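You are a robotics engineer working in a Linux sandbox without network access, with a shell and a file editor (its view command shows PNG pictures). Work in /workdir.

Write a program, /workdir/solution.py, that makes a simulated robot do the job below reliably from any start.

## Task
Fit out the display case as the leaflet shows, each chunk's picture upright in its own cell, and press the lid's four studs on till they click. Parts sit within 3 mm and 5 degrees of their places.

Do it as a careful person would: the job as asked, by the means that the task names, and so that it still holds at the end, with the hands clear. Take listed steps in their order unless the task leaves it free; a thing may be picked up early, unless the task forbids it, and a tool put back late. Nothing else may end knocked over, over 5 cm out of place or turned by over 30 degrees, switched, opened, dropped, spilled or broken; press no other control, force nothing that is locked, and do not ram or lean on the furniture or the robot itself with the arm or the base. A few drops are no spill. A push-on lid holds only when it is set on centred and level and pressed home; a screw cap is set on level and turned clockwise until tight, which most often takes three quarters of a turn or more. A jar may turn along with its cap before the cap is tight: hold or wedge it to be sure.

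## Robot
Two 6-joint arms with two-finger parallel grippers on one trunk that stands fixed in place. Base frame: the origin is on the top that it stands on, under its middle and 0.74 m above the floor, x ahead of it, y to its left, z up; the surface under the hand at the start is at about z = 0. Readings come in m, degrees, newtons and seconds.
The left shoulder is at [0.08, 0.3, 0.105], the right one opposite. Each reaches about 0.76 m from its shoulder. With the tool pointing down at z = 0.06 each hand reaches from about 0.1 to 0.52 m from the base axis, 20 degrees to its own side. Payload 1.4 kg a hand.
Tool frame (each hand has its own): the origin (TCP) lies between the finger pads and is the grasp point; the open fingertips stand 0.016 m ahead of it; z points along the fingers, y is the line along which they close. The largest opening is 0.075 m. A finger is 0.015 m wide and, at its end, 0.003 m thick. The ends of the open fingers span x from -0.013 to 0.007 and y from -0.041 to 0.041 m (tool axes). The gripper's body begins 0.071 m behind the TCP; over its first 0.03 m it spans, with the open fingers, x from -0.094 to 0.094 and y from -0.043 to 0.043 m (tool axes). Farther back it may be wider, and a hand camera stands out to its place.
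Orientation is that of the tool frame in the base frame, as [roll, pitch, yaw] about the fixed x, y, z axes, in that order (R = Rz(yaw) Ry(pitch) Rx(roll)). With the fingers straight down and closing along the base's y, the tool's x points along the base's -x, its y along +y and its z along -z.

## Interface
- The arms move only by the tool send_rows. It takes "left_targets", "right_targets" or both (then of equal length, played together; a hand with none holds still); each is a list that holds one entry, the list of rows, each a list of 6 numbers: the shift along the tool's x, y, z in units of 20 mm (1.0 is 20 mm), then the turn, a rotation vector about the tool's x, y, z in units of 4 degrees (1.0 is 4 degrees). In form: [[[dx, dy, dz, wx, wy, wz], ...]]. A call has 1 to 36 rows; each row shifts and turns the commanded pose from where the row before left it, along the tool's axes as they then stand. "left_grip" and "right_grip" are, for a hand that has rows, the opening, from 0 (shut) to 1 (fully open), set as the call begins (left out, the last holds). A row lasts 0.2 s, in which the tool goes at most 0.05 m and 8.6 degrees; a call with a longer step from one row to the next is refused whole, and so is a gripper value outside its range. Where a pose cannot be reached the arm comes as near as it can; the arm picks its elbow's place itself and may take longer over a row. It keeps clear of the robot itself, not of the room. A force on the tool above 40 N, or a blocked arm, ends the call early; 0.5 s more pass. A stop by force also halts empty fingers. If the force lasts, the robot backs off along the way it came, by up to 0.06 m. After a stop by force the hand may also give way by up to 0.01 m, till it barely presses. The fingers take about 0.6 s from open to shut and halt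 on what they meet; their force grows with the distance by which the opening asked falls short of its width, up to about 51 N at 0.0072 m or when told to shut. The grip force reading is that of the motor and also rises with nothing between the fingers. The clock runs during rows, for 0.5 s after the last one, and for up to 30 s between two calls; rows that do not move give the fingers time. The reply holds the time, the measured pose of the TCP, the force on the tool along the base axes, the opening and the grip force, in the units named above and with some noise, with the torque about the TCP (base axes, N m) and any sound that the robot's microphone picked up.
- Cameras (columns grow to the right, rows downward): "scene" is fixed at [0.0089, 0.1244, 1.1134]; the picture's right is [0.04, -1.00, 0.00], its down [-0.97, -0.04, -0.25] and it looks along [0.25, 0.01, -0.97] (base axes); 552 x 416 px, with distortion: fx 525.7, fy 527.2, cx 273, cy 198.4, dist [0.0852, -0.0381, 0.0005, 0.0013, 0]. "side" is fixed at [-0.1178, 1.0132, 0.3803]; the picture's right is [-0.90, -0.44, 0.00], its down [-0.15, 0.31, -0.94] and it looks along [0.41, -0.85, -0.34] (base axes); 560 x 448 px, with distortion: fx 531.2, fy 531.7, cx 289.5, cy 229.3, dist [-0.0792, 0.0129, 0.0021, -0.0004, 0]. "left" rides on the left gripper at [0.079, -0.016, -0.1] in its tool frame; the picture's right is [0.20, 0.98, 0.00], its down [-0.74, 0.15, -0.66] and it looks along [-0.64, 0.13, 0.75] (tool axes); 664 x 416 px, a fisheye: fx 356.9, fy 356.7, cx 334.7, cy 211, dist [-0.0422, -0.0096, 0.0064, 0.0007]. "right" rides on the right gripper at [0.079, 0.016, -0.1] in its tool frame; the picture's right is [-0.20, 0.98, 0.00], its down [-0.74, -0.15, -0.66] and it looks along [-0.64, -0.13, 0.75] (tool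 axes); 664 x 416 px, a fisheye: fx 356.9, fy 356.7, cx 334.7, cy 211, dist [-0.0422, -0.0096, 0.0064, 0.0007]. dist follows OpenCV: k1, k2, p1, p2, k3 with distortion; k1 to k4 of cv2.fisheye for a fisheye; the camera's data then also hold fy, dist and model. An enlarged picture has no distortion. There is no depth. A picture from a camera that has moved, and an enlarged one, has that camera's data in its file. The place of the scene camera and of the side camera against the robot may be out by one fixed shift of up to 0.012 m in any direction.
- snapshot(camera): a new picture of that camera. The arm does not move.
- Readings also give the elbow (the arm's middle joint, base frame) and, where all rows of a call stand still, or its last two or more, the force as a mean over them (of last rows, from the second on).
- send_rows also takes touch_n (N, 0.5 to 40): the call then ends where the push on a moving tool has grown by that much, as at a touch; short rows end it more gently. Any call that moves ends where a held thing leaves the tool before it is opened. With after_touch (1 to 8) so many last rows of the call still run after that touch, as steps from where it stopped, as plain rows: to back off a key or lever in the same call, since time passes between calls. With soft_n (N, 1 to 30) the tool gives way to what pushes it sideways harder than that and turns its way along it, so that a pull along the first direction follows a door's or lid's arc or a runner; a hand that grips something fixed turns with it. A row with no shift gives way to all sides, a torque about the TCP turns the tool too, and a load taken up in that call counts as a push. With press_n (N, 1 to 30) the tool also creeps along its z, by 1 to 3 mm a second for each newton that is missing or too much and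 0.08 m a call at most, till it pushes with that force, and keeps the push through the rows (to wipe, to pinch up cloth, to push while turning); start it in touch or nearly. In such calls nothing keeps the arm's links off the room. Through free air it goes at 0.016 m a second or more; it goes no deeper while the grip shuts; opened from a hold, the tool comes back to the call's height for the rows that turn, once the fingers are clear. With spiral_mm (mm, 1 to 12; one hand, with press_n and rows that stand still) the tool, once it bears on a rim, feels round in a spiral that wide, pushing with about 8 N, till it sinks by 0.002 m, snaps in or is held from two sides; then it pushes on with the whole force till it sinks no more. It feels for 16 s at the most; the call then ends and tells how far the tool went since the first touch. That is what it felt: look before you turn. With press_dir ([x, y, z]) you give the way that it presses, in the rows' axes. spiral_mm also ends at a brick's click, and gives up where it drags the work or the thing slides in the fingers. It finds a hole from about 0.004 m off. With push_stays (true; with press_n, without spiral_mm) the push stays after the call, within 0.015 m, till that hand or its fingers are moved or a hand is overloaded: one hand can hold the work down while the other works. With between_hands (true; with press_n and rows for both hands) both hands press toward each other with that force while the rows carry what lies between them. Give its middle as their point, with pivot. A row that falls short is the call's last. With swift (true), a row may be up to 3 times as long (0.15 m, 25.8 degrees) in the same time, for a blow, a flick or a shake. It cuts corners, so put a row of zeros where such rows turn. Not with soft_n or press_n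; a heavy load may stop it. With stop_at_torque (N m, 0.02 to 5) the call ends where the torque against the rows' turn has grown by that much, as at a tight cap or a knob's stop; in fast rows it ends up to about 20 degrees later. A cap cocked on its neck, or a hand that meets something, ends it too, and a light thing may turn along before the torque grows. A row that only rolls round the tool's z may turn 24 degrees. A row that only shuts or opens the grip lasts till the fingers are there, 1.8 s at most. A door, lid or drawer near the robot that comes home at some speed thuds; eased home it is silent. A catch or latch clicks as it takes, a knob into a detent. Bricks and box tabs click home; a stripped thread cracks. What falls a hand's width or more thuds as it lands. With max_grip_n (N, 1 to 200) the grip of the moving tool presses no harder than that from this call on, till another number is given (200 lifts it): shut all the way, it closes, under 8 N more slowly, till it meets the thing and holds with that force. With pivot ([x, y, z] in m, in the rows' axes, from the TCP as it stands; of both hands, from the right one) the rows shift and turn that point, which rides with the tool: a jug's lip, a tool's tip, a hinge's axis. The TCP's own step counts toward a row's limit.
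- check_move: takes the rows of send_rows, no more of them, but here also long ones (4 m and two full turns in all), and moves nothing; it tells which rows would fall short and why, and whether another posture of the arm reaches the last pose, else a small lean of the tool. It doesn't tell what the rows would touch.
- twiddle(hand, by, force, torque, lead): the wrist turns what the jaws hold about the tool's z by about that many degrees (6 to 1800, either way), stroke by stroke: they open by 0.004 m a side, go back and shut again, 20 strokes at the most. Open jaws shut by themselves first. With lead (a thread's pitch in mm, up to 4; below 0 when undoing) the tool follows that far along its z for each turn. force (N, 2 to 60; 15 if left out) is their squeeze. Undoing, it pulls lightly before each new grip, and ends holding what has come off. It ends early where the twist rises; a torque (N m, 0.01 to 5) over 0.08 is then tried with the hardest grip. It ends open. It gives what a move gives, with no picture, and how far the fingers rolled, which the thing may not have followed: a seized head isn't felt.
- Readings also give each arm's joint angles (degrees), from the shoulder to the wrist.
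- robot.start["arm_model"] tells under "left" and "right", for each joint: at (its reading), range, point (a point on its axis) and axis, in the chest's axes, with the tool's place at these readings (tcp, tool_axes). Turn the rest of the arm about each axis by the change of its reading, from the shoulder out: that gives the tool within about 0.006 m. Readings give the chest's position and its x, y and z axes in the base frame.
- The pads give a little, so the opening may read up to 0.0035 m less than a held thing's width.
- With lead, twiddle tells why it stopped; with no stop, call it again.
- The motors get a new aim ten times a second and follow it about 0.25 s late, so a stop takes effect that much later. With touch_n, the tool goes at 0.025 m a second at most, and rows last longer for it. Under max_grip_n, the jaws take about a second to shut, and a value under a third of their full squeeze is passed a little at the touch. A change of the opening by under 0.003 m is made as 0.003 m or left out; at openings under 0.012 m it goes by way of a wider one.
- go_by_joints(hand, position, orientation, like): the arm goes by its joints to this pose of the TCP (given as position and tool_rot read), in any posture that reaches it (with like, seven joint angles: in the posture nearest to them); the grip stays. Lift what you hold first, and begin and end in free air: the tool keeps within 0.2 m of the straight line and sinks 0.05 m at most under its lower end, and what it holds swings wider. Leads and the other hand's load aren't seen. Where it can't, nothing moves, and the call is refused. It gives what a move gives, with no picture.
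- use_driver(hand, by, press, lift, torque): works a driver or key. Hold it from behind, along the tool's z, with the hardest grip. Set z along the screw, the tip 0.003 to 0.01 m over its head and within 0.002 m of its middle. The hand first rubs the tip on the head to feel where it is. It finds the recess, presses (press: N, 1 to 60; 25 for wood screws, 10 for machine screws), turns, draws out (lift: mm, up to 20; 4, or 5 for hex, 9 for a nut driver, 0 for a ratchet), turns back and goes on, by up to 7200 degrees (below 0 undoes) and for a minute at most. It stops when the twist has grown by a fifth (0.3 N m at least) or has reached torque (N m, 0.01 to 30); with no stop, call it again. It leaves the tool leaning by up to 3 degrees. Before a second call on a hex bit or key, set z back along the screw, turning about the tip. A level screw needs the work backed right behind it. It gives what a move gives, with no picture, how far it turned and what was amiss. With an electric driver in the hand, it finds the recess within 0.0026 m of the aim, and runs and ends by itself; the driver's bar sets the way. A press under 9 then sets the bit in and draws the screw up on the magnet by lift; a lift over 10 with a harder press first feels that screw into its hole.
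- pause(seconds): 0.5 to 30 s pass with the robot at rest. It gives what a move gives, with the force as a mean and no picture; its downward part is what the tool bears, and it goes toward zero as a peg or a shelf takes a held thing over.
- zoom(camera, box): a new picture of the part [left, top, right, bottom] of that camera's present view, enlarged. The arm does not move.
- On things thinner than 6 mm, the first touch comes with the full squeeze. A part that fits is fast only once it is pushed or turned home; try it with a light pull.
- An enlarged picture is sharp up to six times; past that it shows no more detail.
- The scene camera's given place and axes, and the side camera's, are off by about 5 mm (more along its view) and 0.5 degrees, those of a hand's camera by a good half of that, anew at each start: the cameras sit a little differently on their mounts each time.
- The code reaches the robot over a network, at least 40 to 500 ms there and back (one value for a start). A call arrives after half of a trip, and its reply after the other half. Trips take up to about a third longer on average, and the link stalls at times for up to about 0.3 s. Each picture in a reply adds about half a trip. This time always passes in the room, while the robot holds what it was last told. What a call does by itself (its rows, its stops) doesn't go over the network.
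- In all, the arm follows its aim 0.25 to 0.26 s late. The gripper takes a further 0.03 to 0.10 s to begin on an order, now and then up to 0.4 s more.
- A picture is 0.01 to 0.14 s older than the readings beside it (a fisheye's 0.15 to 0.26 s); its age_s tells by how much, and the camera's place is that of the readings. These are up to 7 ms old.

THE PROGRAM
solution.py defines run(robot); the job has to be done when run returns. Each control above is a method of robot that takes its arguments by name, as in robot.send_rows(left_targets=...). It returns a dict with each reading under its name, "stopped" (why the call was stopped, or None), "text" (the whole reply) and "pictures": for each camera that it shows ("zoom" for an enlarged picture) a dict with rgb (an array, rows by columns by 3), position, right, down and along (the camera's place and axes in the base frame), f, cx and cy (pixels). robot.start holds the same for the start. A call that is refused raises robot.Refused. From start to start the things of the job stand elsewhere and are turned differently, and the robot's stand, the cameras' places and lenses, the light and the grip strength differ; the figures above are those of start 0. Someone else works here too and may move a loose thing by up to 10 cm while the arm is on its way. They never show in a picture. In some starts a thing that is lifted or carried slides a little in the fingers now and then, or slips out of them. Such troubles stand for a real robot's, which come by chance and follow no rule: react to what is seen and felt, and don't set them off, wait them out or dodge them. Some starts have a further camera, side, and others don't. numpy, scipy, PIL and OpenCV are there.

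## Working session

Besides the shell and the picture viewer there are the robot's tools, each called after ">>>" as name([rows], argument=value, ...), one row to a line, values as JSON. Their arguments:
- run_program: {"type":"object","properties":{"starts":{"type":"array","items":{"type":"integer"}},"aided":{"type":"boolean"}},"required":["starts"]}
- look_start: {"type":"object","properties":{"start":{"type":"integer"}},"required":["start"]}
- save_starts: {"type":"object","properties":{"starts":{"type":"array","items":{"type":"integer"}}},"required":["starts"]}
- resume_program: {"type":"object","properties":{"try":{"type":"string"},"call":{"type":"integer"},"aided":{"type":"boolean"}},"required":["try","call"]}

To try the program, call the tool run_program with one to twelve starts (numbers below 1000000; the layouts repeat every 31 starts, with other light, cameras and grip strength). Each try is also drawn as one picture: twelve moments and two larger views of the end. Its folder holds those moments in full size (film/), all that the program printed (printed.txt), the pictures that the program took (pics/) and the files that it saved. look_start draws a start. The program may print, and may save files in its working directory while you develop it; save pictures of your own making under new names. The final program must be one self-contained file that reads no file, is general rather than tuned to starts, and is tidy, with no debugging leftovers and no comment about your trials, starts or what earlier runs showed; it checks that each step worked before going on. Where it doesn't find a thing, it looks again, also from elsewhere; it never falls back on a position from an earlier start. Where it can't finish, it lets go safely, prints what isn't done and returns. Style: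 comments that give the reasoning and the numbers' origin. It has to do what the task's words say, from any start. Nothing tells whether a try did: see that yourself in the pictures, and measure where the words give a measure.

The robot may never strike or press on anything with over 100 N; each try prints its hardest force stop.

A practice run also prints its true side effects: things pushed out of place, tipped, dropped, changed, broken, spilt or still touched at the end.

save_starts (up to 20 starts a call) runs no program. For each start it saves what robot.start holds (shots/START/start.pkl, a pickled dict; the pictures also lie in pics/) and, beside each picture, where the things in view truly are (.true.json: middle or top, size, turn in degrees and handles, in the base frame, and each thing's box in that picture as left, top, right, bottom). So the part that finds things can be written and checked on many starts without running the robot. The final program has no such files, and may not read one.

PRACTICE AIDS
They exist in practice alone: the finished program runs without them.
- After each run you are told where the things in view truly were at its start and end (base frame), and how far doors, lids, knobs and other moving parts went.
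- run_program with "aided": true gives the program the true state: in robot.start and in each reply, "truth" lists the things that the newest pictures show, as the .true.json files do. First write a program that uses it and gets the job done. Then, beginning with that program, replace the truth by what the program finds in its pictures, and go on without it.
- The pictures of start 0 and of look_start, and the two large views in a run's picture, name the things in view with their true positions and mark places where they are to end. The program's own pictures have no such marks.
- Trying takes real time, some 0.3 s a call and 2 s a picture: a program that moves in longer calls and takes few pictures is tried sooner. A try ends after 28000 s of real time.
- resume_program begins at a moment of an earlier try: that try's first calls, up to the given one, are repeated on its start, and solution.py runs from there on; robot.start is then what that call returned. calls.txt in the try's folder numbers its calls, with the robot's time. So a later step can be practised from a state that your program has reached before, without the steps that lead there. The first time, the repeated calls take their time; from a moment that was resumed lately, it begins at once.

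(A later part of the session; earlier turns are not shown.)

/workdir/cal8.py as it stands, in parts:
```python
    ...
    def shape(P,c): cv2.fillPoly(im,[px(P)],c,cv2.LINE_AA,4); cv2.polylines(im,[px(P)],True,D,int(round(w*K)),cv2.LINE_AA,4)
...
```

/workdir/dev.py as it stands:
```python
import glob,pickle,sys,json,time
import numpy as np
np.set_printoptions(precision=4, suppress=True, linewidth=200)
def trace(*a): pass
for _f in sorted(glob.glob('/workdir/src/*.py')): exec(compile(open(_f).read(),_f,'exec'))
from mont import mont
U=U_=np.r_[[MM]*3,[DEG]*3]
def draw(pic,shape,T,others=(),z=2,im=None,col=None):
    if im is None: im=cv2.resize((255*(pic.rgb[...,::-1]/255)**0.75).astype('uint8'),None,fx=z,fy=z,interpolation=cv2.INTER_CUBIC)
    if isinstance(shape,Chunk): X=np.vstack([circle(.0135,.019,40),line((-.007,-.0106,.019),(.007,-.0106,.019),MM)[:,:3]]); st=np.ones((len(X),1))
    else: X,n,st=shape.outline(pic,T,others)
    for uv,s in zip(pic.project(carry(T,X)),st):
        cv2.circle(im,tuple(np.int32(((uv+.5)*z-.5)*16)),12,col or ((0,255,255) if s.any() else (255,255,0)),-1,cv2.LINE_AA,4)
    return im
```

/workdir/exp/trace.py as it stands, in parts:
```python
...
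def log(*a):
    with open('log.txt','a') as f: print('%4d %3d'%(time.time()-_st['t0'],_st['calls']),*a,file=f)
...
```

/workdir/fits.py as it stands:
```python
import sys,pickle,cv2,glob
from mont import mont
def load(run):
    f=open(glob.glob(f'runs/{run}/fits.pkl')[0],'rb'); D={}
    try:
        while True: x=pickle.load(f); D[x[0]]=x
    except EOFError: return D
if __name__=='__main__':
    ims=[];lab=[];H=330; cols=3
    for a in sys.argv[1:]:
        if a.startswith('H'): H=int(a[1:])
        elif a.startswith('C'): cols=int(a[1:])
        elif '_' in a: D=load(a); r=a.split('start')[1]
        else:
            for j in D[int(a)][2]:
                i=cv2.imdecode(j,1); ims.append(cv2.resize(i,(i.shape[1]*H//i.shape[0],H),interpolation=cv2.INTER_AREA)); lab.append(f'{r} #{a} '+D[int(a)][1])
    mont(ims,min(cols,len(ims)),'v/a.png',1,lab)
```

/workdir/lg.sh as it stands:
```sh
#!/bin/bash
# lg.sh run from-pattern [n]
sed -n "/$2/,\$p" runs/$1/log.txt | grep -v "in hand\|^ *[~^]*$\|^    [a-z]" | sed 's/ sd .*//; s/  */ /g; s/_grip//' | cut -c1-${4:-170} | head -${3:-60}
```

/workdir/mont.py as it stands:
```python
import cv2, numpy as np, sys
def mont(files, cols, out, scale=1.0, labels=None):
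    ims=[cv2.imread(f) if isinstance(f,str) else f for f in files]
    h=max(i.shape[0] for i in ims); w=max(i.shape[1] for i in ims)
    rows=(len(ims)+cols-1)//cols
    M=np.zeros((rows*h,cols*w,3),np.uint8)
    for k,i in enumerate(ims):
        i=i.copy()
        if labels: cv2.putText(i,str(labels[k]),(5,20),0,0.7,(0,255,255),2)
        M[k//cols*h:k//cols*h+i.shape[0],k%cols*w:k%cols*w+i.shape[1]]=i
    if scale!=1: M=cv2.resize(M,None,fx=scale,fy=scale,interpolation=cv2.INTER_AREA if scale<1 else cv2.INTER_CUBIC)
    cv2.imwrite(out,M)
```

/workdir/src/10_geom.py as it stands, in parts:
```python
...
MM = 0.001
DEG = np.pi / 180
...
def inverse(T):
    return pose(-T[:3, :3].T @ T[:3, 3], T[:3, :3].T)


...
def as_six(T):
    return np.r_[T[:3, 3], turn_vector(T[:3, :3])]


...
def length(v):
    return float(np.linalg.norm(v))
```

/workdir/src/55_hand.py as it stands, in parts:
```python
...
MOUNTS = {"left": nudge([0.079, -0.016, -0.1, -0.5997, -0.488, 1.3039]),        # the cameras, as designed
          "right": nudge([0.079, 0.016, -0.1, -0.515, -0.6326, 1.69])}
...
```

```bash
cd /workdir && cat > sm.sh <<'E'
#!/bin/bash
# sm.sh run-prefix : setbacks etc.
for d in runs/$1*; do echo "== $d $(tail -1 $d/log.txt | cut -c1-100)"; grep -h "SETBACK\|heard\|Error\|DONE\|stopped in${2:+\\|$2}" $d/log.txt | sed 's/  */ /g; s/send \(.\) .*gap [0-9.]*/\1/; s/; the commanded.*//; s/(the readings.*//' | cut -c1-150 | awk '{k=$0; sub(/^ *[0-9]+ [0-9]+ (SETBACK#[0-9]+)?/,"",k); if(k!=p)print; p=k}' | head -${3:-25}; done
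E
chmod +x sm.sh; ./sm.sh 019 "LEFT\|surprise" 60
```

```text
== runs/019_start1 
 106 35 surprise 3.887350365231896
 106 35 surprise 3.710334839319085
 209 60 SETBACK#1 the long divider was not where it had been @ install sight_part
 262 79 LEFT long divider [ 2.7 -0.7 -3.4 -0.3 -1. 0.2] max 5.7 TRUE [ 0. 0. 14.5] yaw 0 tilt 0
 262 79 SETBACK#2 the long divider does not sit in its place @ install
 265 81 SETBACK#3 the long divider was not where it had been @ install fetch take sight_part
 try: Job(robot).work(); log('DONE')
== runs/019_start5 1566 575 DONE
 250 53 LEFT long divider [ 1.2 0.2 -2.1 -0.2 -0.5 0.1] max 3.3 TRUE [ 1. 1. 14.5] yaw 0 tilt 0
 311 74 LEFT short divider 1 [-0.3 -0.5 -2. 0. -0.1 0.1] max 2.1 TRUE [-0. 0. 14.5] yaw 0 tilt 0
 371 94 LEFT short divider 2 [-0.1 -0.7 -3.7 0.1 -0.1 -0.1] max 3.9 TRUE [-0.4 -0. 14.5] yaw 0 tilt 0
 436 115 LEFT short divider 3 [-0.9 0.2 -3. 0.6 0.1 0.1] max 3.1 TRUE [ 0.4 0. 14.5] yaw 0 tilt 0
 443 118 SETBACK#1 the red chunk was not where it had been @ install fetch take sight_part sight
 524 150 LEFT red chunk [-0.3 -0.1 0.2 0.4 0.2 0.1] max 0.3 TRUE [ 0.1 1.6 10.5] yaw 0 tilt 0
 566 168 LEFT yellow chunk [-0.3 1. -1.3 0.3 0.2 -0.1] max 1.5 TRUE [ 0.1 1.2 10.5] yaw -1 tilt 0
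 660 206 LEFT blue chunk [ 0.6 -0.6 -1.1 -0.4 -0.2 -0.1] max 1.3 TRUE [ 0.1 -0.2 10.5] yaw 0 tilt 0
 741 240 LEFT pink chunk [-0.1 -0.5 -0.1 0. 0. -0.2] max 0.6 TRUE [ 0.1 -0.5 10.5] yaw 0 tilt 0
 825 276 LEFT green chunk [ 0.6 -1.9 -0.7 -0. 0.5 -0.3] max 2.0 TRUE [ 0.8 -0.5 10.5] yaw -1 tilt 0
 861 294 LEFT black chunk [-0.6 -0. 0. 0.8 -1.4 0.1] max 1.1 TRUE [-1.1 0.2 10.5] yaw -1 tilt 0
 928 328 LEFT orange chunk [-0.2 -0.2 -1.9 0.1 -0.1 0.2] max 1.9 TRUE [-0.1 -1.2 10.5] yaw 0 tilt 0
 969 347 LEFT purple chunk [-0.1 0.1 -0.4 -0.5 -0.7 -0.8] max 0.7 TRUE [-1. 0.5 10.5] yaw -1 tilt 0
 977 350 surprise 3.607222812120797
1083 383 surprise 4.474166584208621
1083 383 surprise 4.271142558248622
1083 383 surprise 3.7077596623349827
1083 383 LEFT lid [ 1.6 1.1 -0.9 -0.2 0.3 -0.1] max 1.9 TRUE [-0. -1. 12.5] yaw 0 tilt 0
1133 405 l heard: snap
1142 408 LEFT stud 1 [-0.5 0.5 -1.7 -1.8 2.7 -0.3] max 2.1 TRUE [ 81.9 142.4 -30.5] yaw 76 tilt 0
1214 434 LEFT stud 2 [ 0.5 0.1 3.2 -1.2 -1.2 1.1] max 3.4 TRUE [-0.7 0.4 11.5] yaw -10 tilt 0
1227 439 l heard: snap
1283 463 LEFT stud 3 [ 0.3 0.2 -0.3 -1.3 1.1 0.4] max 0.6 TRUE [0.2 1.3 9.5] yaw -87 tilt 0
1484 535 surprise 3.6552557425300023
1484 535 LEFT stud 4 [ 1.1 0.7 -1. -1.4 1.6 -0.1] max 1.5 TRUE [-277.9 0.3 9.5] yaw -86 tilt 0
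1506 542 SETBACK#2 the left arm was held up @ install press_home move follow
1555 569 LEFT stud 4 [-0.1 -0.8 0.7 -1.5 0.8 -0.2] max 1.0 TRUE [ 72.4 -268.7 9.5] yaw 19 tilt 0
1564 574 l heard: snap
1566 575 DONE
== runs/019_start7 
 238 64 LEFT long divider [ 0.5 0.5 2. -0.5 -0.1 -0. ] max 2.3 TRUE [-0. -0. 14.5] yaw 0 tilt 0
 289 82 LEFT short divider 1 [ 0.9 -1.9 0.9 -1.7 -0.1 -0.1] max 2.0 TRUE [ 1. 0.1 14.5] yaw 0 tilt 0
 354 102 LEFT short divider 2 [-0.1 -1.7 1.1 -1.9 0.5 -0.4] max 2.1 TRUE [-0.3 0.8 14.5] yaw 0 tilt 0
 415 123 LEFT short divider 3 [ 0.3 -1.3 1.3 -1.6 -0. 0. ] max 1.4 TRUE [-0.8 0.1 14.5] yaw 0 tilt 0
 503 160 LEFT red chunk [ 0.1 -0.6 -1.3 0.4 -0.2 0.2] max 1.5 TRUE [ 0.6 0. 10.5] yaw 0 tilt 0
 547 179 LEFT yellow chunk [-0.6 -2. -1.7 -0.1 0.1 0.1] max 2.0 TRUE [-0.1 -2.3 10.5] yaw 0 tilt 0
 595 200 LEFT blue chunk [-0.8 -1.9 -1. -0.4 0.2 -0.2] max 1.9 TRUE [-1. -1.6 10.5] yaw 0 tilt 0
 644 222 LEFT pink chunk [ 0.1 0.4 -0.8 0.5 -0.1 0.2] max 1.0 TRUE [ 0.1 0.2 10.5] yaw 0 tilt 0
 689 243 LEFT green chunk [ 0.8 1.1 -0.3 -0.4 -0.2 -0.1] max 1.3 TRUE [ 0.7 2.9 10.5] yaw 0 tilt 0
 729 261 LEFT black chunk [-0.6 1. 1.6 0.8 -0.7 -0.1] max 1.9 TRUE [-0. 1.6 10.5] yaw 0 tilt 0
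 783 282 LEFT orange chunk [ 0.3 -0.6 0.4 0.1 0.7 0.2] max 0.7 TRUE [ 0.2 0.3 10.5] yaw 0 tilt 0
 809 289 SETBACK#1 the purple chunk was not where it had been @ install fetch take sight_part sight
 851 309 LEFT purple chunk [ 0.6 -0.7 -1.8 0.5 -0.6 0.1] max 2.0 TRUE [ 0.5 -0.9 10.5] yaw 0 tilt 0
 858 312 surprise 5.198803063790876
 858 312 surprise 4.418323906638128
 871 319 surprise 5.200562634847945
 871 319 surprise 3.761508108423672
 928 332 LEFT lid [ 2.5 -1.7 -0.6 -0.5 -0.4 0.5] max 3.2 TRUE [ 1. 0.1 12.5] yaw 0 tilt 0
1017 365 SETBACK#2 the stud 1 was not where it had been @ install sight_part
1020 367 SETBACK#3 the stud 1 was not where it had been @ install fetch take sight_part
 try: Job(robot).work(); log('DONE')
```

```bash
cd /workdir && tail -8 runs/019_start1/log.txt | cut -c1-150; ./lg.sh 019_start1 "^ 1[5-9]. " 46; ./lg.sh 019_start7 "^ 9[6-9]. " 34
```

```text
         ~~~~~~~~~~~~~~~^^
  File "solution.py", line 1998, in work
    self.persist(self.install, part)
    ~~~~~~~~~~~~^^^^^^^^^^^^^^^^^^^^
  File "solution.py", line 1992, in persist
    raise Setback(reason)
<run_path>.Setback: the long divider was not where it had been

 160 47 send l 33 {'press_n': 5} [327.4 156.3 48.1] F [0.98, -0.29, 5.58] gap 0.0053 
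 161 48 fit#42 case left 1 share 0.83 n 260 d [-0.56 0.22 -0.08 0.06 0.11 -0.13]
 161 48 fit#43 long divider left 1 share 0.68 n 36 d [-0.25 0.02 0.02 -0.16 0.71 0.08]
 161 48 after wiggle [ 0.64 0.13 16.84 -0.72 1.15 0.32]
 165 49 send l 5 {} [328.7 155.5 61.8] F [-0.3, -0.16, -1.25] gap 0.0053 
 170 50 send l 14 {} [327.9 153.9 67.4] F [0.6, -0.3, 0.3] gap 0.0053 
 171 51 fit#44 case left 1 share 0.79 n 266 d [ 0.02 -0.1 -0. 0. -0.04 0.07]
 171 51 fit#45 long divider left 1 share 0.68 n 37 d [-0.27 -0.03 -0.05 -0.08 0.77 0.01]
 172 51 line up [-1.66 0.57 35.79 0.16 0.96 0.01] 1.6769700970959145
 178 52 send l 14 {} [328. 155.7 65.5] F [-1.1, 0.6, 0.6] gap 0.0053 
 179 53 fit#46 case left 1 share 0.78 n 259 d [ 0.1 -0.27 0.01 0.02 0.03 0.05]
 179 53 fit#47 long divider left 1 share 0.69 n 38 d [-0.17 -0.03 0.02 -0.1 0.5 -0.02]
 179 53 line up [ 0.11 0.54 33.96 0.02 0.4 -0.08] 0.7392010202148299
 182 54 send l 4 {} [328.3 155.2 61.9] F [-0.47, 0.35, 0.24] gap 0.0053 
 197 55 send l 33 {'press_n': 5} [328.7 157.3 34. ] F [0.75, -1.95, 2.81] gap 0.0053 
 200 56 fit#48 case left 1 share 0.87 n 245 d [-0.13 -0.81 -0.17 0.14 0.16 0.17]
 200 56 fit#49 long divider left 1 share 0.77 n 41 d [ 0.3 0.09 0.83 0.2 -0.62 -0.12]
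 200 56 after wiggle [ 1.64 -0.12 3.41 -0.68 -0.65 0.1 ]
 204 57 send l 7 {'press_n': 12} [328.3 157.2 31.7] F [0.77, -2.34, 11.52] gap 0.0053 
 206 58 send l 5 {'left': 0.15} [327.6 157.4 28.6] F [0.07, -0.37, 2.46] gap 0.0113 
 207 59 send l 10 {} [329.8 156.6 98. ] F [-0.13, -0.5, -0.93] gap 0.0113 
 209 60 fit#50 case left 1 share 0.75 n 264 d [ 0.57 1.3 0.31 0.11 -0.06 -0.23]
 209 60 fit#51 long divider left 1 share 0.41 n 25 d [-0.21 -1.29 0.86 -0.13 -0.01 0.04]
 209 60 fit#52 long divider left 1 share 0.45 n 27 d [-0.7 -1.33 2.73 -0.41 0.17 -0.01]
 209 60 SETBACK#1 the long divider was not where it had been @ install sight_part
 209 60 plan long divider at [0.34 0.16 0.01] cost 0.00 direct 0.00 left tilt 0 None
 210 61 send l 4 {'left': 0.12} [327.7 153.1 105. ] F [-0.07, 0.64, -0.3] gap 0.0084 
 211 62 fit#53 case left 1 share 0.78 n 279 d [-0.13 0.77 0.14 0.02 -0.06 -0.12]
 211 62 fit#54 long divider left 1 share 0.45 n 27 d [-0.12 -1.21 0.81 -0.12 -0.07 0.12]
 211 62 fit#55 long divider left 1 share 0.45 n 34 d [-0.89 -7.4 1.57 -0.49 0.36 0.03]
 213 63 send l 7 {} [326.5 154.5 59.4] F [-0.51, 0.05, 0.29] gap 0.0084 
 214 64 fit#56 case left 1 share 0.81 n 260 d [ 0.47 -0.58 -0.11 -0.05 -0.02 0.24]
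 214 64 fit#57 long divider left 1 share 0.84 n 48 d [ 0.35 0.56 2.63 0.77 -0.26 0.02]
 215 65 send l 7 {} [330. 154.6 33.8] F [-0.24, 0.03, 0.67] gap 0.0084 
 216 66 send l 4 {} [328.6 155.4 32.1] F [0.44, -0.39, 0.56] gap 0.0084 
 216 66 at grasp [-0.28 0.03 1.53 -0.07 -0.04 -0.24]
 219 67 send l 5 {'left': 0.0} [328.7 155.3 31.2] F [0.93, -1.67, 0.58] gap 0.0053 
 224 68 send l 10 {} [330.1 153.4 102.6] F [0.88, -0.91, -0.18] gap 0.0053 
 226 69 send l 4 {} [329.9 154. 104.6] F [-1.45, 0.44, -0.92] gap 0.0053 
 227 70 fit#58 case left 1 share 0.75 n 270 d [ 1.05 0.32 -0.1 0.03 -0.12 -0.02]
 227 70 fit#59 long divider left 1 share 0.69 n 38 d [-0.09 -0.13 0.03 -0.46 0.08 0.04]
 234 71 send l 16 {} [328. 153. 66.7] F [0.1, 0.4, -0.4] gap 0.0053 
 235 72 fit#60 case left 1 share 0.79 n 265 d [-0.84 0.38 0.22 0.04 -0.01 -0.15]
 235 72 fit#61 long divider left 1 share 0.69 n 37 d [ 0.07 0.03 0.9 0.01 -0.16 0.08]
 235 72 line up [-0.6 0.4 35.26 0.37 0.04 0.22] 0.9393781043395832
 238 73 send l 4 {} [327.7 153.8 61.2] F [1.23, -1.0, -0.02] gap 0.0053 
 963 348 send l 14 {} [401.3 19.7 69.2] F [-0.3, 0.3, -0.2] gap 0.0148 
 964 349 fit#239 case left 1 share 0.70 n 159 d [-0.24 0.44 0.16 -0.02 0.08 0.11]
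 965 349 fit#240 case left 1 share 0.69 n 158 d [-0.32 0.39 0.11 -0.14 0.11 0.11]
 966 350 fit#241 pin left 1 share 0.00 n 0 d [0. 0. 0. 0. 0. 0.]
 966 350 fit#242 stud 1 left 1 share 0.41 n 9 d [-0.05 0.33 -0.56 0.31 -0.02 0.34]
 966 350 fit#243 stud 1 left 1 share 0.53 n 12 d [-0.17 1.54 -2.38 7.77 -0.47 0.9 ]
 966 350 line up [0.26 1.01 9.83 5.31 0.13 0.2 ] 0.9461237729069356
 971 351 send l 14 {} [401.9 20.2 73.9] F [-0.9, 0.8, -1.0] gap 0.0148 
 972 352 fit#244 case left 1 share 0.62 n 157 d [ 0.52 0.1 0.17 0.04 0.11 -0.04]
 972 352 fit#245 case left 1 share 0.63 n 159 d [ 0.46 0.27 0.52 0.16 0.26 -0.11]
 974 353 fit#246 pin left 1 share 0.00 n 0 d [0. 0. 0. 0. 0. 0.]
 974 353 fit#247 stud 1 left 1 share 0.58 n 13 d [-0.09 0.18 -0.02 4.59 -0.3 -0.09]
 974 353 fit#248 stud 1 left 1 share 0.59 n 14 d [-0.06 0.11 0.22 5.06 -0.35 -0.19]
 974 353 line up [ 0.87 0.02 14.74 1.92 -0.31 -0.38] 0.8967108731975347
 979 354 send l 14 {} [400.5 21.2 71.9] F [1.4, -0.3, -0.4] gap 0.0148 
 980 355 fit#249 case left 1 share 0.61 n 154 d [ 0.89 -0.37 -0.12 -0.04 0.14 -0.15]
 980 355 fit#250 case left 1 share 0.62 n 154 d [ 0.79 -0.17 0.22 0.06 0.32 -0.24]
 982 356 fit#251 pin left 1 share 0.00 n 0 d [0. 0. 0. 0. 0. 0.]
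 982 356 fit#252 stud 1 left 1 share 0.51 n 12 d [-0.05 0.21 -0.22 2.47 -0.15 -0.29]
 982 356 fit#253 stud 1 left 1 share 0.52 n 12 d [-0.02 0.15 0.04 2.97 -0.2 -0.28]
 982 356 line up [-0.5 0.83 12.94 1.13 0.13 -0.09] 0.9384175883940535
 986 357 send l 14 {} [401.1 20.5 71.9] F [-0.6, 0.1, -1.2] gap 0.0148 
 987 358 fit#254 case left 1 share 0.64 n 153 d [ 0. -0.09 0.28 0.01 0.21 -0.05]
 987 358 fit#255 case left 1 share 0.64 n 152 d [-0.2 0.25 0.84 0.15 0.51 -0.21]
 989 359 fit#256 pin left 1 share 0.00 n 0 d [0. 0. 0. 0. 0. 0.]
 989 359 fit#257 stud 1 left 1 share 0.57 n 16 d [-0.06 0.26 -0.53 1.25 0.02 0.14]
 989 359 fit#258 stud 1 left 1 share 0.58 n 16 d [-0.04 0.17 -0.16 1.91 -0.08 0.05]
 989 359 line up [ 0.47 -0.37 12.91 0.18 -0.09 0.18] 0.5330926249638558
 991 360 send l 4 {} [400.4 21. 68.9] F [0.78, -0.52, 0.31] gap 0.0148 
 998 361 send l 7 {'press_n': 3} [400.2 20.2 62.1] F [0.82, 0.2, 2.46] gap 0.0148 
 998 361 touch [-0.51 -0.96 3.11 -0.01 -0.14 0.2 ]
 998 361 sought [-0.51 -0.96 3.11 -0.01 -0.14 0.2 ]
1006 362 send l 7 {'press_n': 20} [399.5 20. 58.3] F [1.81, 5.49, 16.8] gap 0.0148 
1012 363 send l 5 {'left': 0.28} [398.9 19. 56.5] F [1.11, 4.28, 14.59] gap 0.0208 
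```

```bash
cd /workdir && ./lg.sh 019_start7 "^1012" 14; python fits.py 019_start1 47 51 H300 C2; cp v/a.png v/b.png;  python fits.py 019_start7 232 242 257 262 H300 C4; python -c "
import cv2,numpy as np
a,b=cv2.imread('v/a.png'),cv2.imread('v/b.png'); w=max(a.shape[1],b.shape[1])
cv2.imwrite('v/a.png',np.vstack([np.pad(x,((0,0),(0,w-x.shape[1]),(0,0))) for x in (b,a)]))"
```

```text
1012 363 send l 5 {'left': 0.28} [398.9 19. 56.5] F [1.11, 4.28, 14.59] gap 0.0208 
1016 364 send l 8 {} [402.9 24.6 93. ] F [-0.9, 0.55, -0.5] gap 0.0208 
1017 365 fit#259 case left 1 share 0.66 n 193 d [-0.72 0.14 -0.1 0.02 0.19 0.26]
1017 365 fit#260 case left 1 share 0.66 n 194 d [-0.83 0.26 0.27 0.17 0.38 0.23]
1017 365 fit#261 stud 1 left 1 share 0.10 n 5 d [-1.15 -2.29 -0.15 2.61 -0.88 -0.16]
1017 365 fit#262 stud 1 left 1 share 0.12 n 5 d [-1.18 -2.92 -0.35 0.15 0.04 1.58]
1017 365 SETBACK#2 the stud 1 was not where it had been @ install sight_part
1017 365 plan stud 1 at [0.39 0.02 0.04] cost 0.55 direct 0.55 left tilt 5 None
1019 366 send l 5 {'left': 0.43} [399.6 23. 106.4] F [-1.16, 0.8, -0.8] gap 0.0317 
1020 367 fit#263 case left 1 share 0.68 n 237 d [ 1.14 -0.41 -0.23 -0.08 0.02 -0.11]
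1020 367 fit#264 case left 1 share 0.68 n 236 d [ 1.03 -0.44 -0.15 -0.16 0.15 -0.12]
1020 367 fit#265 stud 1 left 1 share 0.15 n 8 d [-2.27 -2.2 -0.94 1.44 -1.53 -1.27]
1020 367 fit#266 stud 1 left 1 share 0.11 n 5 d [-2.25 -2.9 -0.67 -0.08 -0.14 -9.19]
1020 367 SETBACK#3 the stud 1 was not where it had been @ install fetch take sight_part
```

View /workdir/v/a.png

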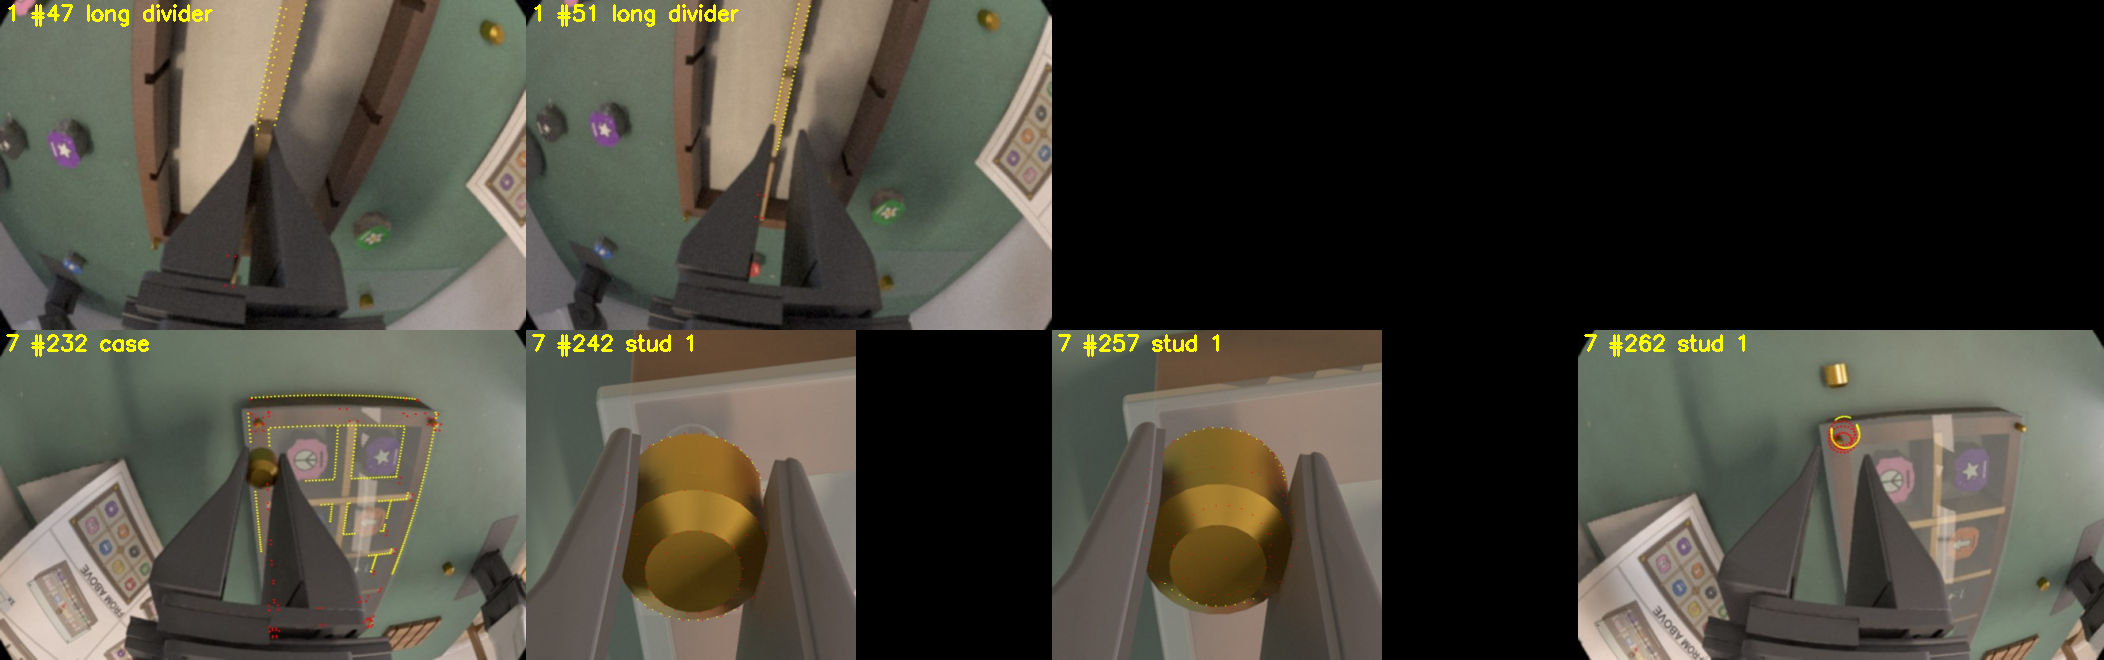

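```bash
cd /workdir && export OMP_NUM_THREADS=1 && cat > batch.py <<'E'
from dev import *
def loadm(run):
    L=[]
    with open(f'runs/{run}/meas.pkl','rb') as f:
        while 1:
            try: L.append(pickle.load(f))
            except EOFError: return L
def tru(m):
    key={'case':'disp','lid':'clear'}.get(m['name'],'press' if 'stud' in m['name'] else m['name'].split()[0])
    c=[t for t in m['truth'] or [] if t['name'].startswith(key) and length(np.array(t['centre'][:2])-m['T'][:2,3])<.03]
    return c[0] if c else None
if __name__=='__main__':
  for run in sys.argv[1:]:
    L=loadm(run); print(run,len(L))
    # innovation in world axes, by kind
    rows={}
    for m in L:
        if m['held']: continue
        d=as_six(inverse(m['guess'])@m['G']); eye=inverse(m['G'])[:3,3]
        k=(m['name'].split()[-1] if 'chunk' in m['name'] else m['name'][:5],m['side'][0],(m['load'] or '-').split()[-1 if 'chunk' in (m['load'] or '') else 0],m['parent'])
        e2=inverse(m['guess'])[:3,3]
        rows.setdefault(k,[]).append([(length(eye)/length(e2)-1)*100,(eye[2]-e2[2])/MM])
    for k,v in sorted(rows.items(),key=str): v=np.array(v); print(k,len(v),'range%% %.1f+-%.1f  cam z %.1f+-%.1f'%(v[:,0].mean(),v[:,0].std(),v[:,1].mean(),v[:,1].std()))
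    for s in 'left','right':
        m=[m for m in L if m['side']==s][-1]; print(s,(m['err'][:2]/DEG).round(2).tolist(),(as_six(inverse(MOUNTS[s])@m['cam'])/U).round(1))
    print('world err',[(m['name'][:3],m['side'][0],*((m['T'][:2,3]-tru(m)['centre'][:2])/MM).round().astype(int).tolist()) for m in L[::12] if tru(m) and not m['held'] and m['parent'] is None])
E
python batch.py 019_start5 019_start7
```

```text
019_start5 265
('case', 'l', '-', None) 24 range% 0.2+-0.6  cam z -0.1+-0.5
('case', 'l', 'chunk', None) 28 range% -0.1+-0.3  cam z -0.1+-0.5
('case', 'l', 'lid', None) 4 range% 0.0+-0.3  cam z 0.1+-0.4
('case', 'l', 'long', None) 4 range% 0.1+-0.0  cam z 0.2+-0.1
('case', 'l', 'short', None) 12 range% -0.0+-0.2  cam z -0.4+-0.4
('case', 'l', 'stud', None) 32 range% -0.1+-0.2  cam z -0.5+-0.4
('chunk', 'l', '-', 'case') 8 range% -0.3+-0.3  cam z 0.5+-1.3
('chunk', 'l', '-', None) 18 range% -0.2+-0.6  cam z -0.5+-0.9
('chunk', 'r', '-', None) 9 range% 0.4+-1.4  cam z 0.7+-2.4
('lid', 'l', '-', 'case') 1 range% 2.8+-0.0  cam z 2.5+-0.0
('lid', 'l', '-', None) 2 range% -0.9+-0.2  cam z -1.2+-0.8
('lid', 'r', '-', None) 2 range% 2.2+-1.2  cam z 1.9+-1.6
('long ', 'l', '-', 'case') 1 range% -0.9+-0.0  cam z -1.9+-0.0
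('long ', 'l', '-', 'rack') 2 range% -0.5+-0.0  cam z -0.6+-0.2
('rack', 'l', '-', None) 8 range% 0.2+-0.9  cam z 0.7+-1.6
('short', 'l', '-', 'case') 3 range% -0.5+-0.2  cam z -1.6+-0.4
('short', 'l', '-', 'rack') 6 range% -0.6+-0.1  cam z -0.6+-0.3
('stud ', 'l', '-', 'pin') 7 range% -0.2+-1.0  cam z -4.2+-3.1
('stud ', 'l', '-', None) 8 range% 1.1+-0.6  cam z 2.0+-0.8
left [[-0.02, -1.05, 1.76, 1.42, 1.11, -1.41], [0.0, 0.1, 0.14, 0.44, 0.62, 0.0]] [ 0.6 -0.7 -0.   0.1  0.1  0.1]
right [[-0.42, -0.1, 0.49, 4.21, 0.73, 2.24], [0.0, 0.01, 0.28, 0.69, 0.9, 0.0]] [ 2.1 -0.7  0.9  0.1  0.4  0.2]
world err [('cas', 'l', -12, -9), ('yel', 'l', -12, -5), ('blu', 'l', -9, -2), ('cas', 'l', -12, -4), ('cas', 'l', -11, -4), ('cas', 'l', -12, -4), ('cas', 'l', -12, -3), ('cas', 'l', -12, -3), ('cas', 'l', -13, -4), ('cas', 'l', -12, -2), ('cas', 'l', -12, -2)]
019_start7 201
('case', 'l', '-', None) 21 range% -0.0+-0.2  cam z 0.2+-0.5
('case', 'l', 'chunk', None) 22 range% -0.1+-0.3  cam z 0.1+-0.7
('case', 'l', 'long', None) 10 range% 0.0+-0.2  cam z -0.1+-0.4
('case', 'l', 'short', None) 11 range% -0.1+-0.2  cam z -0.6+-0.7
('case', 'l', 'stud', None) 6 range% -0.1+-0.1  cam z 0.5+-0.3
('case', 'r', '-', None) 3 range% -0.2+-0.1  cam z -0.3+-0.3
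('case', 'r', 'chunk', None) 8 range% 0.1+-0.5  cam z -0.0+-1.1
('case', 'r', 'lid', None) 5 range% 0.1+-0.5  cam z -0.6+-1.7
('chunk', 'l', '-', 'case') 6 range% -0.5+-0.2  cam z 0.2+-1.0
('chunk', 'l', '-', None) 13 range% -0.5+-0.6  cam z -1.0+-1.3
('chunk', 'r', '-', 'case') 2 range% -0.7+-0.4  cam z 1.2+-0.4
('chunk', 'r', '-', None) 6 range% -0.2+-1.1  cam z 0.6+-1.3
('lid', 'r', '-', 'case') 1 range% -1.1+-0.0  cam z -1.6+-0.0
('lid', 'r', '-', None) 2 range% -0.3+-0.6  cam z 1.8+-0.7
('long ', 'l', '-', 'case') 1 range% -0.1+-0.0  cam z 0.0+-0.0
('long ', 'l', '-', 'rack') 2 range% -0.4+-0.3  cam z -0.4+-0.9
('rack', 'l', '-', None) 8 range% -0.1+-0.6  cam z 0.0+-1.0
('short', 'l', '-', 'case') 3 range% -0.0+-0.1  cam z 0.3+-0.2
('short', 'l', '-', 'rack') 6 range% -0.5+-0.1  cam z -0.5+-0.3
('stud ', 'l', '-', None) 2 range% 1.6+-0.4  cam z 3.3+-0.5
left [[0.62, -0.44, 0.93, 0.97, 0.89, -0.5], [0.0, 0.04, 0.08, 0.58, 0.65, 0.0]] [ 0.9  1.9  4.2 -0.  -0.  -0.1]
right [[-0.44, 0.01, -0.04, 2.18, -0.47, 1.71], [0.0, 0.12, 0.16, 0.62, 0.4, 0.0]] [-0.2 -0.3 -2.9 -0.1  0.  -0.1]
world err [('cas', 'l', 0, -4), ('cas', 'l', -7, 2), ('cas', 'l', -6, 1), ('cas', 'l', -7, 2), ('cas', 'r', -6, 2), ('cas', 'l', -6, 2), ('cas', 'l', -6, 1), ('cas', 'r', -6, 2), ('cas', 'l', -7, 0)]
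```

```bash
cd /workdir && grep -B9 "LEFT \(yellow\|blue\)" runs/019_start7/log.txt | grep -v "in hand" | sed 's/ sd .*//; s/  */ /g' | cut -c1-120; grep -h " pin " runs/019_start[57]/log.txt | grep -v "n 0" | sed 's/ sd .*//; s/  */ /g' | cut -c1-100 | head -14;  grep -h "touch\|sought\|press_n': [23]0" runs/019_start5/log.txt | sed 's/  */ /g' | cut -c1-140
```

```text
 535 175 fit#131 case left 1 share 0.86 n 580 d [ 0.82 -0.25 0.87 -0.03 -0.16 -0.05]
 535 175 fit#132 yellow chunk left 1 share 0.81 n 2285 d [ 0.23 -1.19 1.63 -0.17 -0.19 0.04]
 535 175 line up [-0.61 0.17 1.45 -0.24 0.46 0.02] 0.6173190618033938
 540 176 send l 7 {'press_n': 2} [379.3 198.5 24.4] F [0.43, -0.25, 1.09] gap 0.033 
 543 177 send l 5 {'left_grip': 0.52} [378.5 198.3 23.8] F [-0.51, 0.06, 1.39] gap 0.039 
 546 178 send l 10 {} [380. 197.2 102. ] F [-0.79, 0.09, -0.86] gap 0.039 
 547 179 fit#133 case left 1 share 0.91 n 808 d [ 0.11 0.03 -0.02 -0.05 -0.07 -0.02]
 547 179 fit#134 yellow chunk left 1 share 0.82 n 2285 d [ 0.46 -0.62 1.42 1.62 -0.76 0.08]
 547 179 LEFT yellow chunk [-0.6 -2. -1.7 -0.1 0.1 0.1] max 2.0 TRUE [-0.1 -2.3 10.5] yaw 0 tilt 0
--
 588 196 fit#143 case left 1 share 0.78 n 533 d [ 0.46 0. 0.33 -0.16 -0.1 -0.06]
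 588 196 fit#144 blue chunk left 1 share 0.91 n 2285 d [ 0.1 -0.67 0.79 0.77 0.1 0. ]
 588 196 line up [-0.85 -0.63 2.44 -0.03 0.27 -0.18] 0.8969359311143815
 591 197 send l 7 {'press_n': 2} [372.2 129.1 27.1] F [0.63, -0.52, 0.39] gap 0.033 
 592 198 send l 5 {'left_grip': 0.52} [372.1 129.2 26.3] F [-1.12, 0.72, -0.05] gap 0.039 
 594 199 send l 10 {} [366.9 130. 103.1] F [-0.2, 0.2, -0.82] gap 0.039 
 595 200 fit#145 case left 1 share 0.91 n 839 d [-0.08 -0.21 0.04 -0.13 -0.08 -0.02]
 595 200 fit#146 blue chunk left 1 share 0.96 n 2285 d [ 0.35 -1.04 0.58 -0.62 -0.21 -0.1 ]
 595 200 LEFT blue chunk [-0.8 -1.9 -1. -0.4 0.2 -0.2] max 1.9 TRUE [-1. -1.6 10.5] yaw 0 tilt 0
1102 393 fit#206 pin left 1 share 0.78 n 7 d [-0.1 -0.17 0.6 0. -0.07 -0.01]
1107 396 fit#210 pin left 1 share 0.73 n 7 d [ 0.08 0.37 -0.34 0.1 0.07 0.01]
 953 344 fit#233 pin left 1 share 0.82 n 8 d [-0.28 -0.16 0.44 -0.01 -0.03 0.01]
1127 404 touch [-0.09 0.34 3.46 -0.21 0.15 -0.07]
1127 404 sought [-0.09 0.34 3.46 -0.21 0.15 -0.07]
1133 405 send l 7 {'press_n': 20} [408.6 42.9 58.7] F [0.2, 2.51, 16.71] gap 0.0148 heard: snap
1199 430 touch [-0.12 0.41 2.35 0.16 -0.1 -0.19]
1199 430 sought [-0.12 0.41 2.35 0.16 -0.1 -0.19]
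1206 431 send l 7 {'press_n': 20} [404.4 330.3 56.4] F [0.52, -2.8, 17.41] gap 0.0144 
1227 439 send l 7 {'press_n': 30} [403.8 328. 67.9] F [0.41, -3.84, 23.47] gap 0.0 heard: snap
1269 459 touch [-0.41 -0.49 4.4 0.22 -0.1 0.34]
1269 459 sought [-0.41 -0.49 4.4 0.22 -0.1 0.34]
1274 460 send l 7 {'press_n': 20} [273.8 327.1 58.9] F [1.01, -2.19, 19.09] gap 0.0148 heard: snap
1325 484 touch [-0.89 0.06 10.65 -0.01 0.04 0.07]
1365 485 send l 7 {'press_n': 8, 'spiral_mm': 3} [279.4 39.3 74.9] F [-1.02, 1.18, 8.54] gap 0.0144 the left tool went since the first touch
1365 485 sought [-0.2 -0.34 9.78 1.72 -2.2 -0.85]
1404 509 touch [-1.12 -1.25 9.95 -0.35 0.18 0.01]
1437 510 send l 7 {'press_n': 8, 'spiral_mm': 3} [278.3 40.4 75.1] F [-1.08, 1.06, 8.41] gap 0.0144 the left tool went since the first touch
1437 510 sought [-0.22 -1.35 8.93 2.14 -2.86 -0.8 ]
1471 531 touch [-1.15 -0.16 3.25 -0.09 0.17 0.16]
1471 531 sought [-1.15 -0.16 3.25 -0.09 0.17 0.16]
1476 532 send l 7 {'press_n': 20} [279.4 39.8 67.6] F [-3.07, 5.59, 19.06] gap 0.0144 
1494 540 send l 7 {'press_n': 30} [293.7 17.1 47.5] F [-0.05, -1.52, 5.56] gap 0.0 
1500 541 send l 7 {'press_n': 30} [300.2 7. 17.4] F [-0.46, -4.07, 12.01] gap 0.0 
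1545 565 touch [ 0.2 0.02 4.82 0.18 -0.31 -0.22]
1545 565 sought [ 0.2 0.02 4.82 0.18 -0.31 -0.22]
1549 566 send l 7 {'press_n': 20} [267.3 56.5 60.1] F [-3.36, -1.54, 17.48] gap 0.0148 
1564 574 send l 7 {'press_n': 30} [268.5 58.5 70.9] F [-5.46, -1.3, 24.68] gap 0.0 heard: snap
```

```bash
cd /workdir && ./lg.sh 019_start5 "plan stud 4" 200 | grep "stud 4\|grasp\|left': 0.0" | head -40 | cut -c1-110
```

```text
1283 463 plan stud 4 at [ 0.55 0.53 -0. ] cost 2.48 direct 2.48 left tilt 25 None
1286 465 fit#255 stud 4 left 1 share 0.96 n 69 d [-0.13 1.27 -4.74 -0.08 0.45 -1.38]
1288 467 fit#256 stud 4 left 1 share 0.94 n 68 d [ 2.07 0.29 -3.07 -0.03 0.12 -8.78]
1289 468 at grasp [-0.12 0.7 -0.59 0.29 -0.27 -0.61]
1291 469 send l 5 {'left': 0.0} [554. 534.2 27.2] F [1.55, 0.75, 2.86] gap 0.0144 
1301 473 fit#259 stud 4 left 1 share 1.00 n 42 d [ 1.02 0.32 -2.08 0.15 0.28 -3.24]
1305 476 fit#262 stud 4 left 1 share 1.00 n 41 d [ 1.31 0.7 -0.85 0.12 -0. -1.4 ]
1313 479 fit#265 stud 4 left 1 share 1.00 n 34 d [ 1.17 0.63 -0.81 0.25 0.15 -0.12]
1319 482 fit#268 stud 4 left 1 share 1.00 n 35 d [ 1.22 0.56 -0.81 0.24 0.05 -0.38]
1371 489 fit#271 stud 4 left 1 share 1.00 n 42 d [ 0.69 0.4 -0.51 -0.29 1.36 -0.25]
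1376 492 fit#274 stud 4 left 1 share 1.00 n 34 d [ 0.75 0.35 -0.44 -0.08 0.74 -0.23]
1380 495 fit#277 stud 4 left 1 share 1.00 n 36 d [ 0.65 0.33 -0.39 -0.04 0.89 -0.02]
1385 498 fit#280 stud 4 left 1 share 1.00 n 35 d [ 0.68 0.31 -0.43 0.02 0.79 -0.14]
1390 501 fit#283 stud 4 left 1 share 1.00 n 37 d [ 0.58 0.28 -0.32 0.01 0.67 -0.06]
1395 504 fit#286 stud 4 left 1 share 1.00 n 36 d [ 0.48 0.22 -0.27 -0.03 0.62 -0.1 ]
1399 507 fit#289 stud 4 left 1 share 1.00 n 36 d [ 0.56 0.24 -0.34 0.03 0.37 -0.06]
1443 514 fit#292 stud 4 left 1 share 1.00 n 43 d [ 0.33 0.18 -0.15 -0.13 0.75 -0.09]
1448 517 fit#295 stud 4 left 1 share 1.00 n 35 d [ 0.37 0.17 -0.26 -0.03 0.77 0.07]
1453 520 fit#298 stud 4 left 1 share 1.00 n 36 d [ 0.27 0.12 -0.1 -0.01 0.34 -0.03]
1457 523 fit#301 stud 4 left 1 share 1.00 n 39 d [ 0.27 0.12 -0.15 -0.03 0.38 -0.04]
1462 526 fit#304 stud 4 left 1 share 1.00 n 35 d [ 0.19 0.1 -0.11 0.03 0.26 -0.06]
1467 529 fit#307 stud 4 left 1 share 1.00 n 37 d [ 0.14 0.07 -0.05 -0.01 0.21 -0.1 ]
1484 535 fit#309 stud 4 left 1 share 0.93 n 40 d [ 2.76 1.98 4.03 -2.33 1.53 -0.69]
1484 535 LEFT stud 4 [ 1.1 0.7 -1. -1.4 1.6 -0.1] max 1.5 TRUE [-277.9 0.3 9.5] yaw -86 tilt 0
1485 536 send l 5 {'left': 0.0} [280.8 35. 90.5] F [-0.81, 1.05, -0.61] gap 0.0 
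1507 543 plan stud 4 at [0.27 0.04 0.04] cost 0.00 direct 0.00 left tilt 0 None
1510 545 fit#313 stud 4 left 1 share 0.90 n 59 d [-1.58 -0.92 3. 0.78 -0.84 1.17]
1512 547 fit#316 stud 4 left 1 share 0.81 n 53 d [-0.64 0.05 1.95 -1.94 0.73 0.97]
1514 549 at grasp [-0.39 0.48 1.19 -0.35 -0.1 0.1 ]
1517 550 send l 5 {'left': 0.0} [269.9 59. 58. ] F [-0.05, 0.04, 0.89] gap 0.0144 
1526 554 fit#320 stud 4 left 1 share 0.85 n 20 d [ 0.23 0.31 -0.76 0.34 -1.71 -0.28]
1530 557 fit#324 stud 4 left 1 share 0.89 n 21 d [ 0.15 0.25 -0.36 0.09 -1.12 0.26]
1535 560 fit#328 stud 4 left 1 share 0.64 n 11 d [ 0.07 0.15 -0.16 0.46 -1.2 -0.46]
1535 560 fit#329 stud 4 left 1 share 0.58 n 10 d [ 0.07 0.15 -0.14 0.75 -0.97 -0.21]
1541 563 fit#333 stud 4 left 1 share 0.71 n 12 d [ 0.1 0.17 -0.24 0.59 -0.79 -0.57]
1555 569 fit#336 stud 4 left 1 share 0.58 n 38 d [ 0.09 -1.03 -0.37 -4.35 1.65 0.31]
1555 569 fit#337 stud 4 left 1 share 0.56 n 37 d [ 0.1 -1.2 0.02 -4.14 1.45 14.51]
1555 569 LEFT stud 4 [-0.1 -0.8 0.7 -1.5 0.8 -0.2] max 1.0 TRUE [ 72.4 -268.7 9.5] yaw 19 tilt 0
1555 570 send l 4 {'left': 0.0} [267.6 56.9 91.2] F [0.34, -0.56, 0.31] gap 0.0 
```

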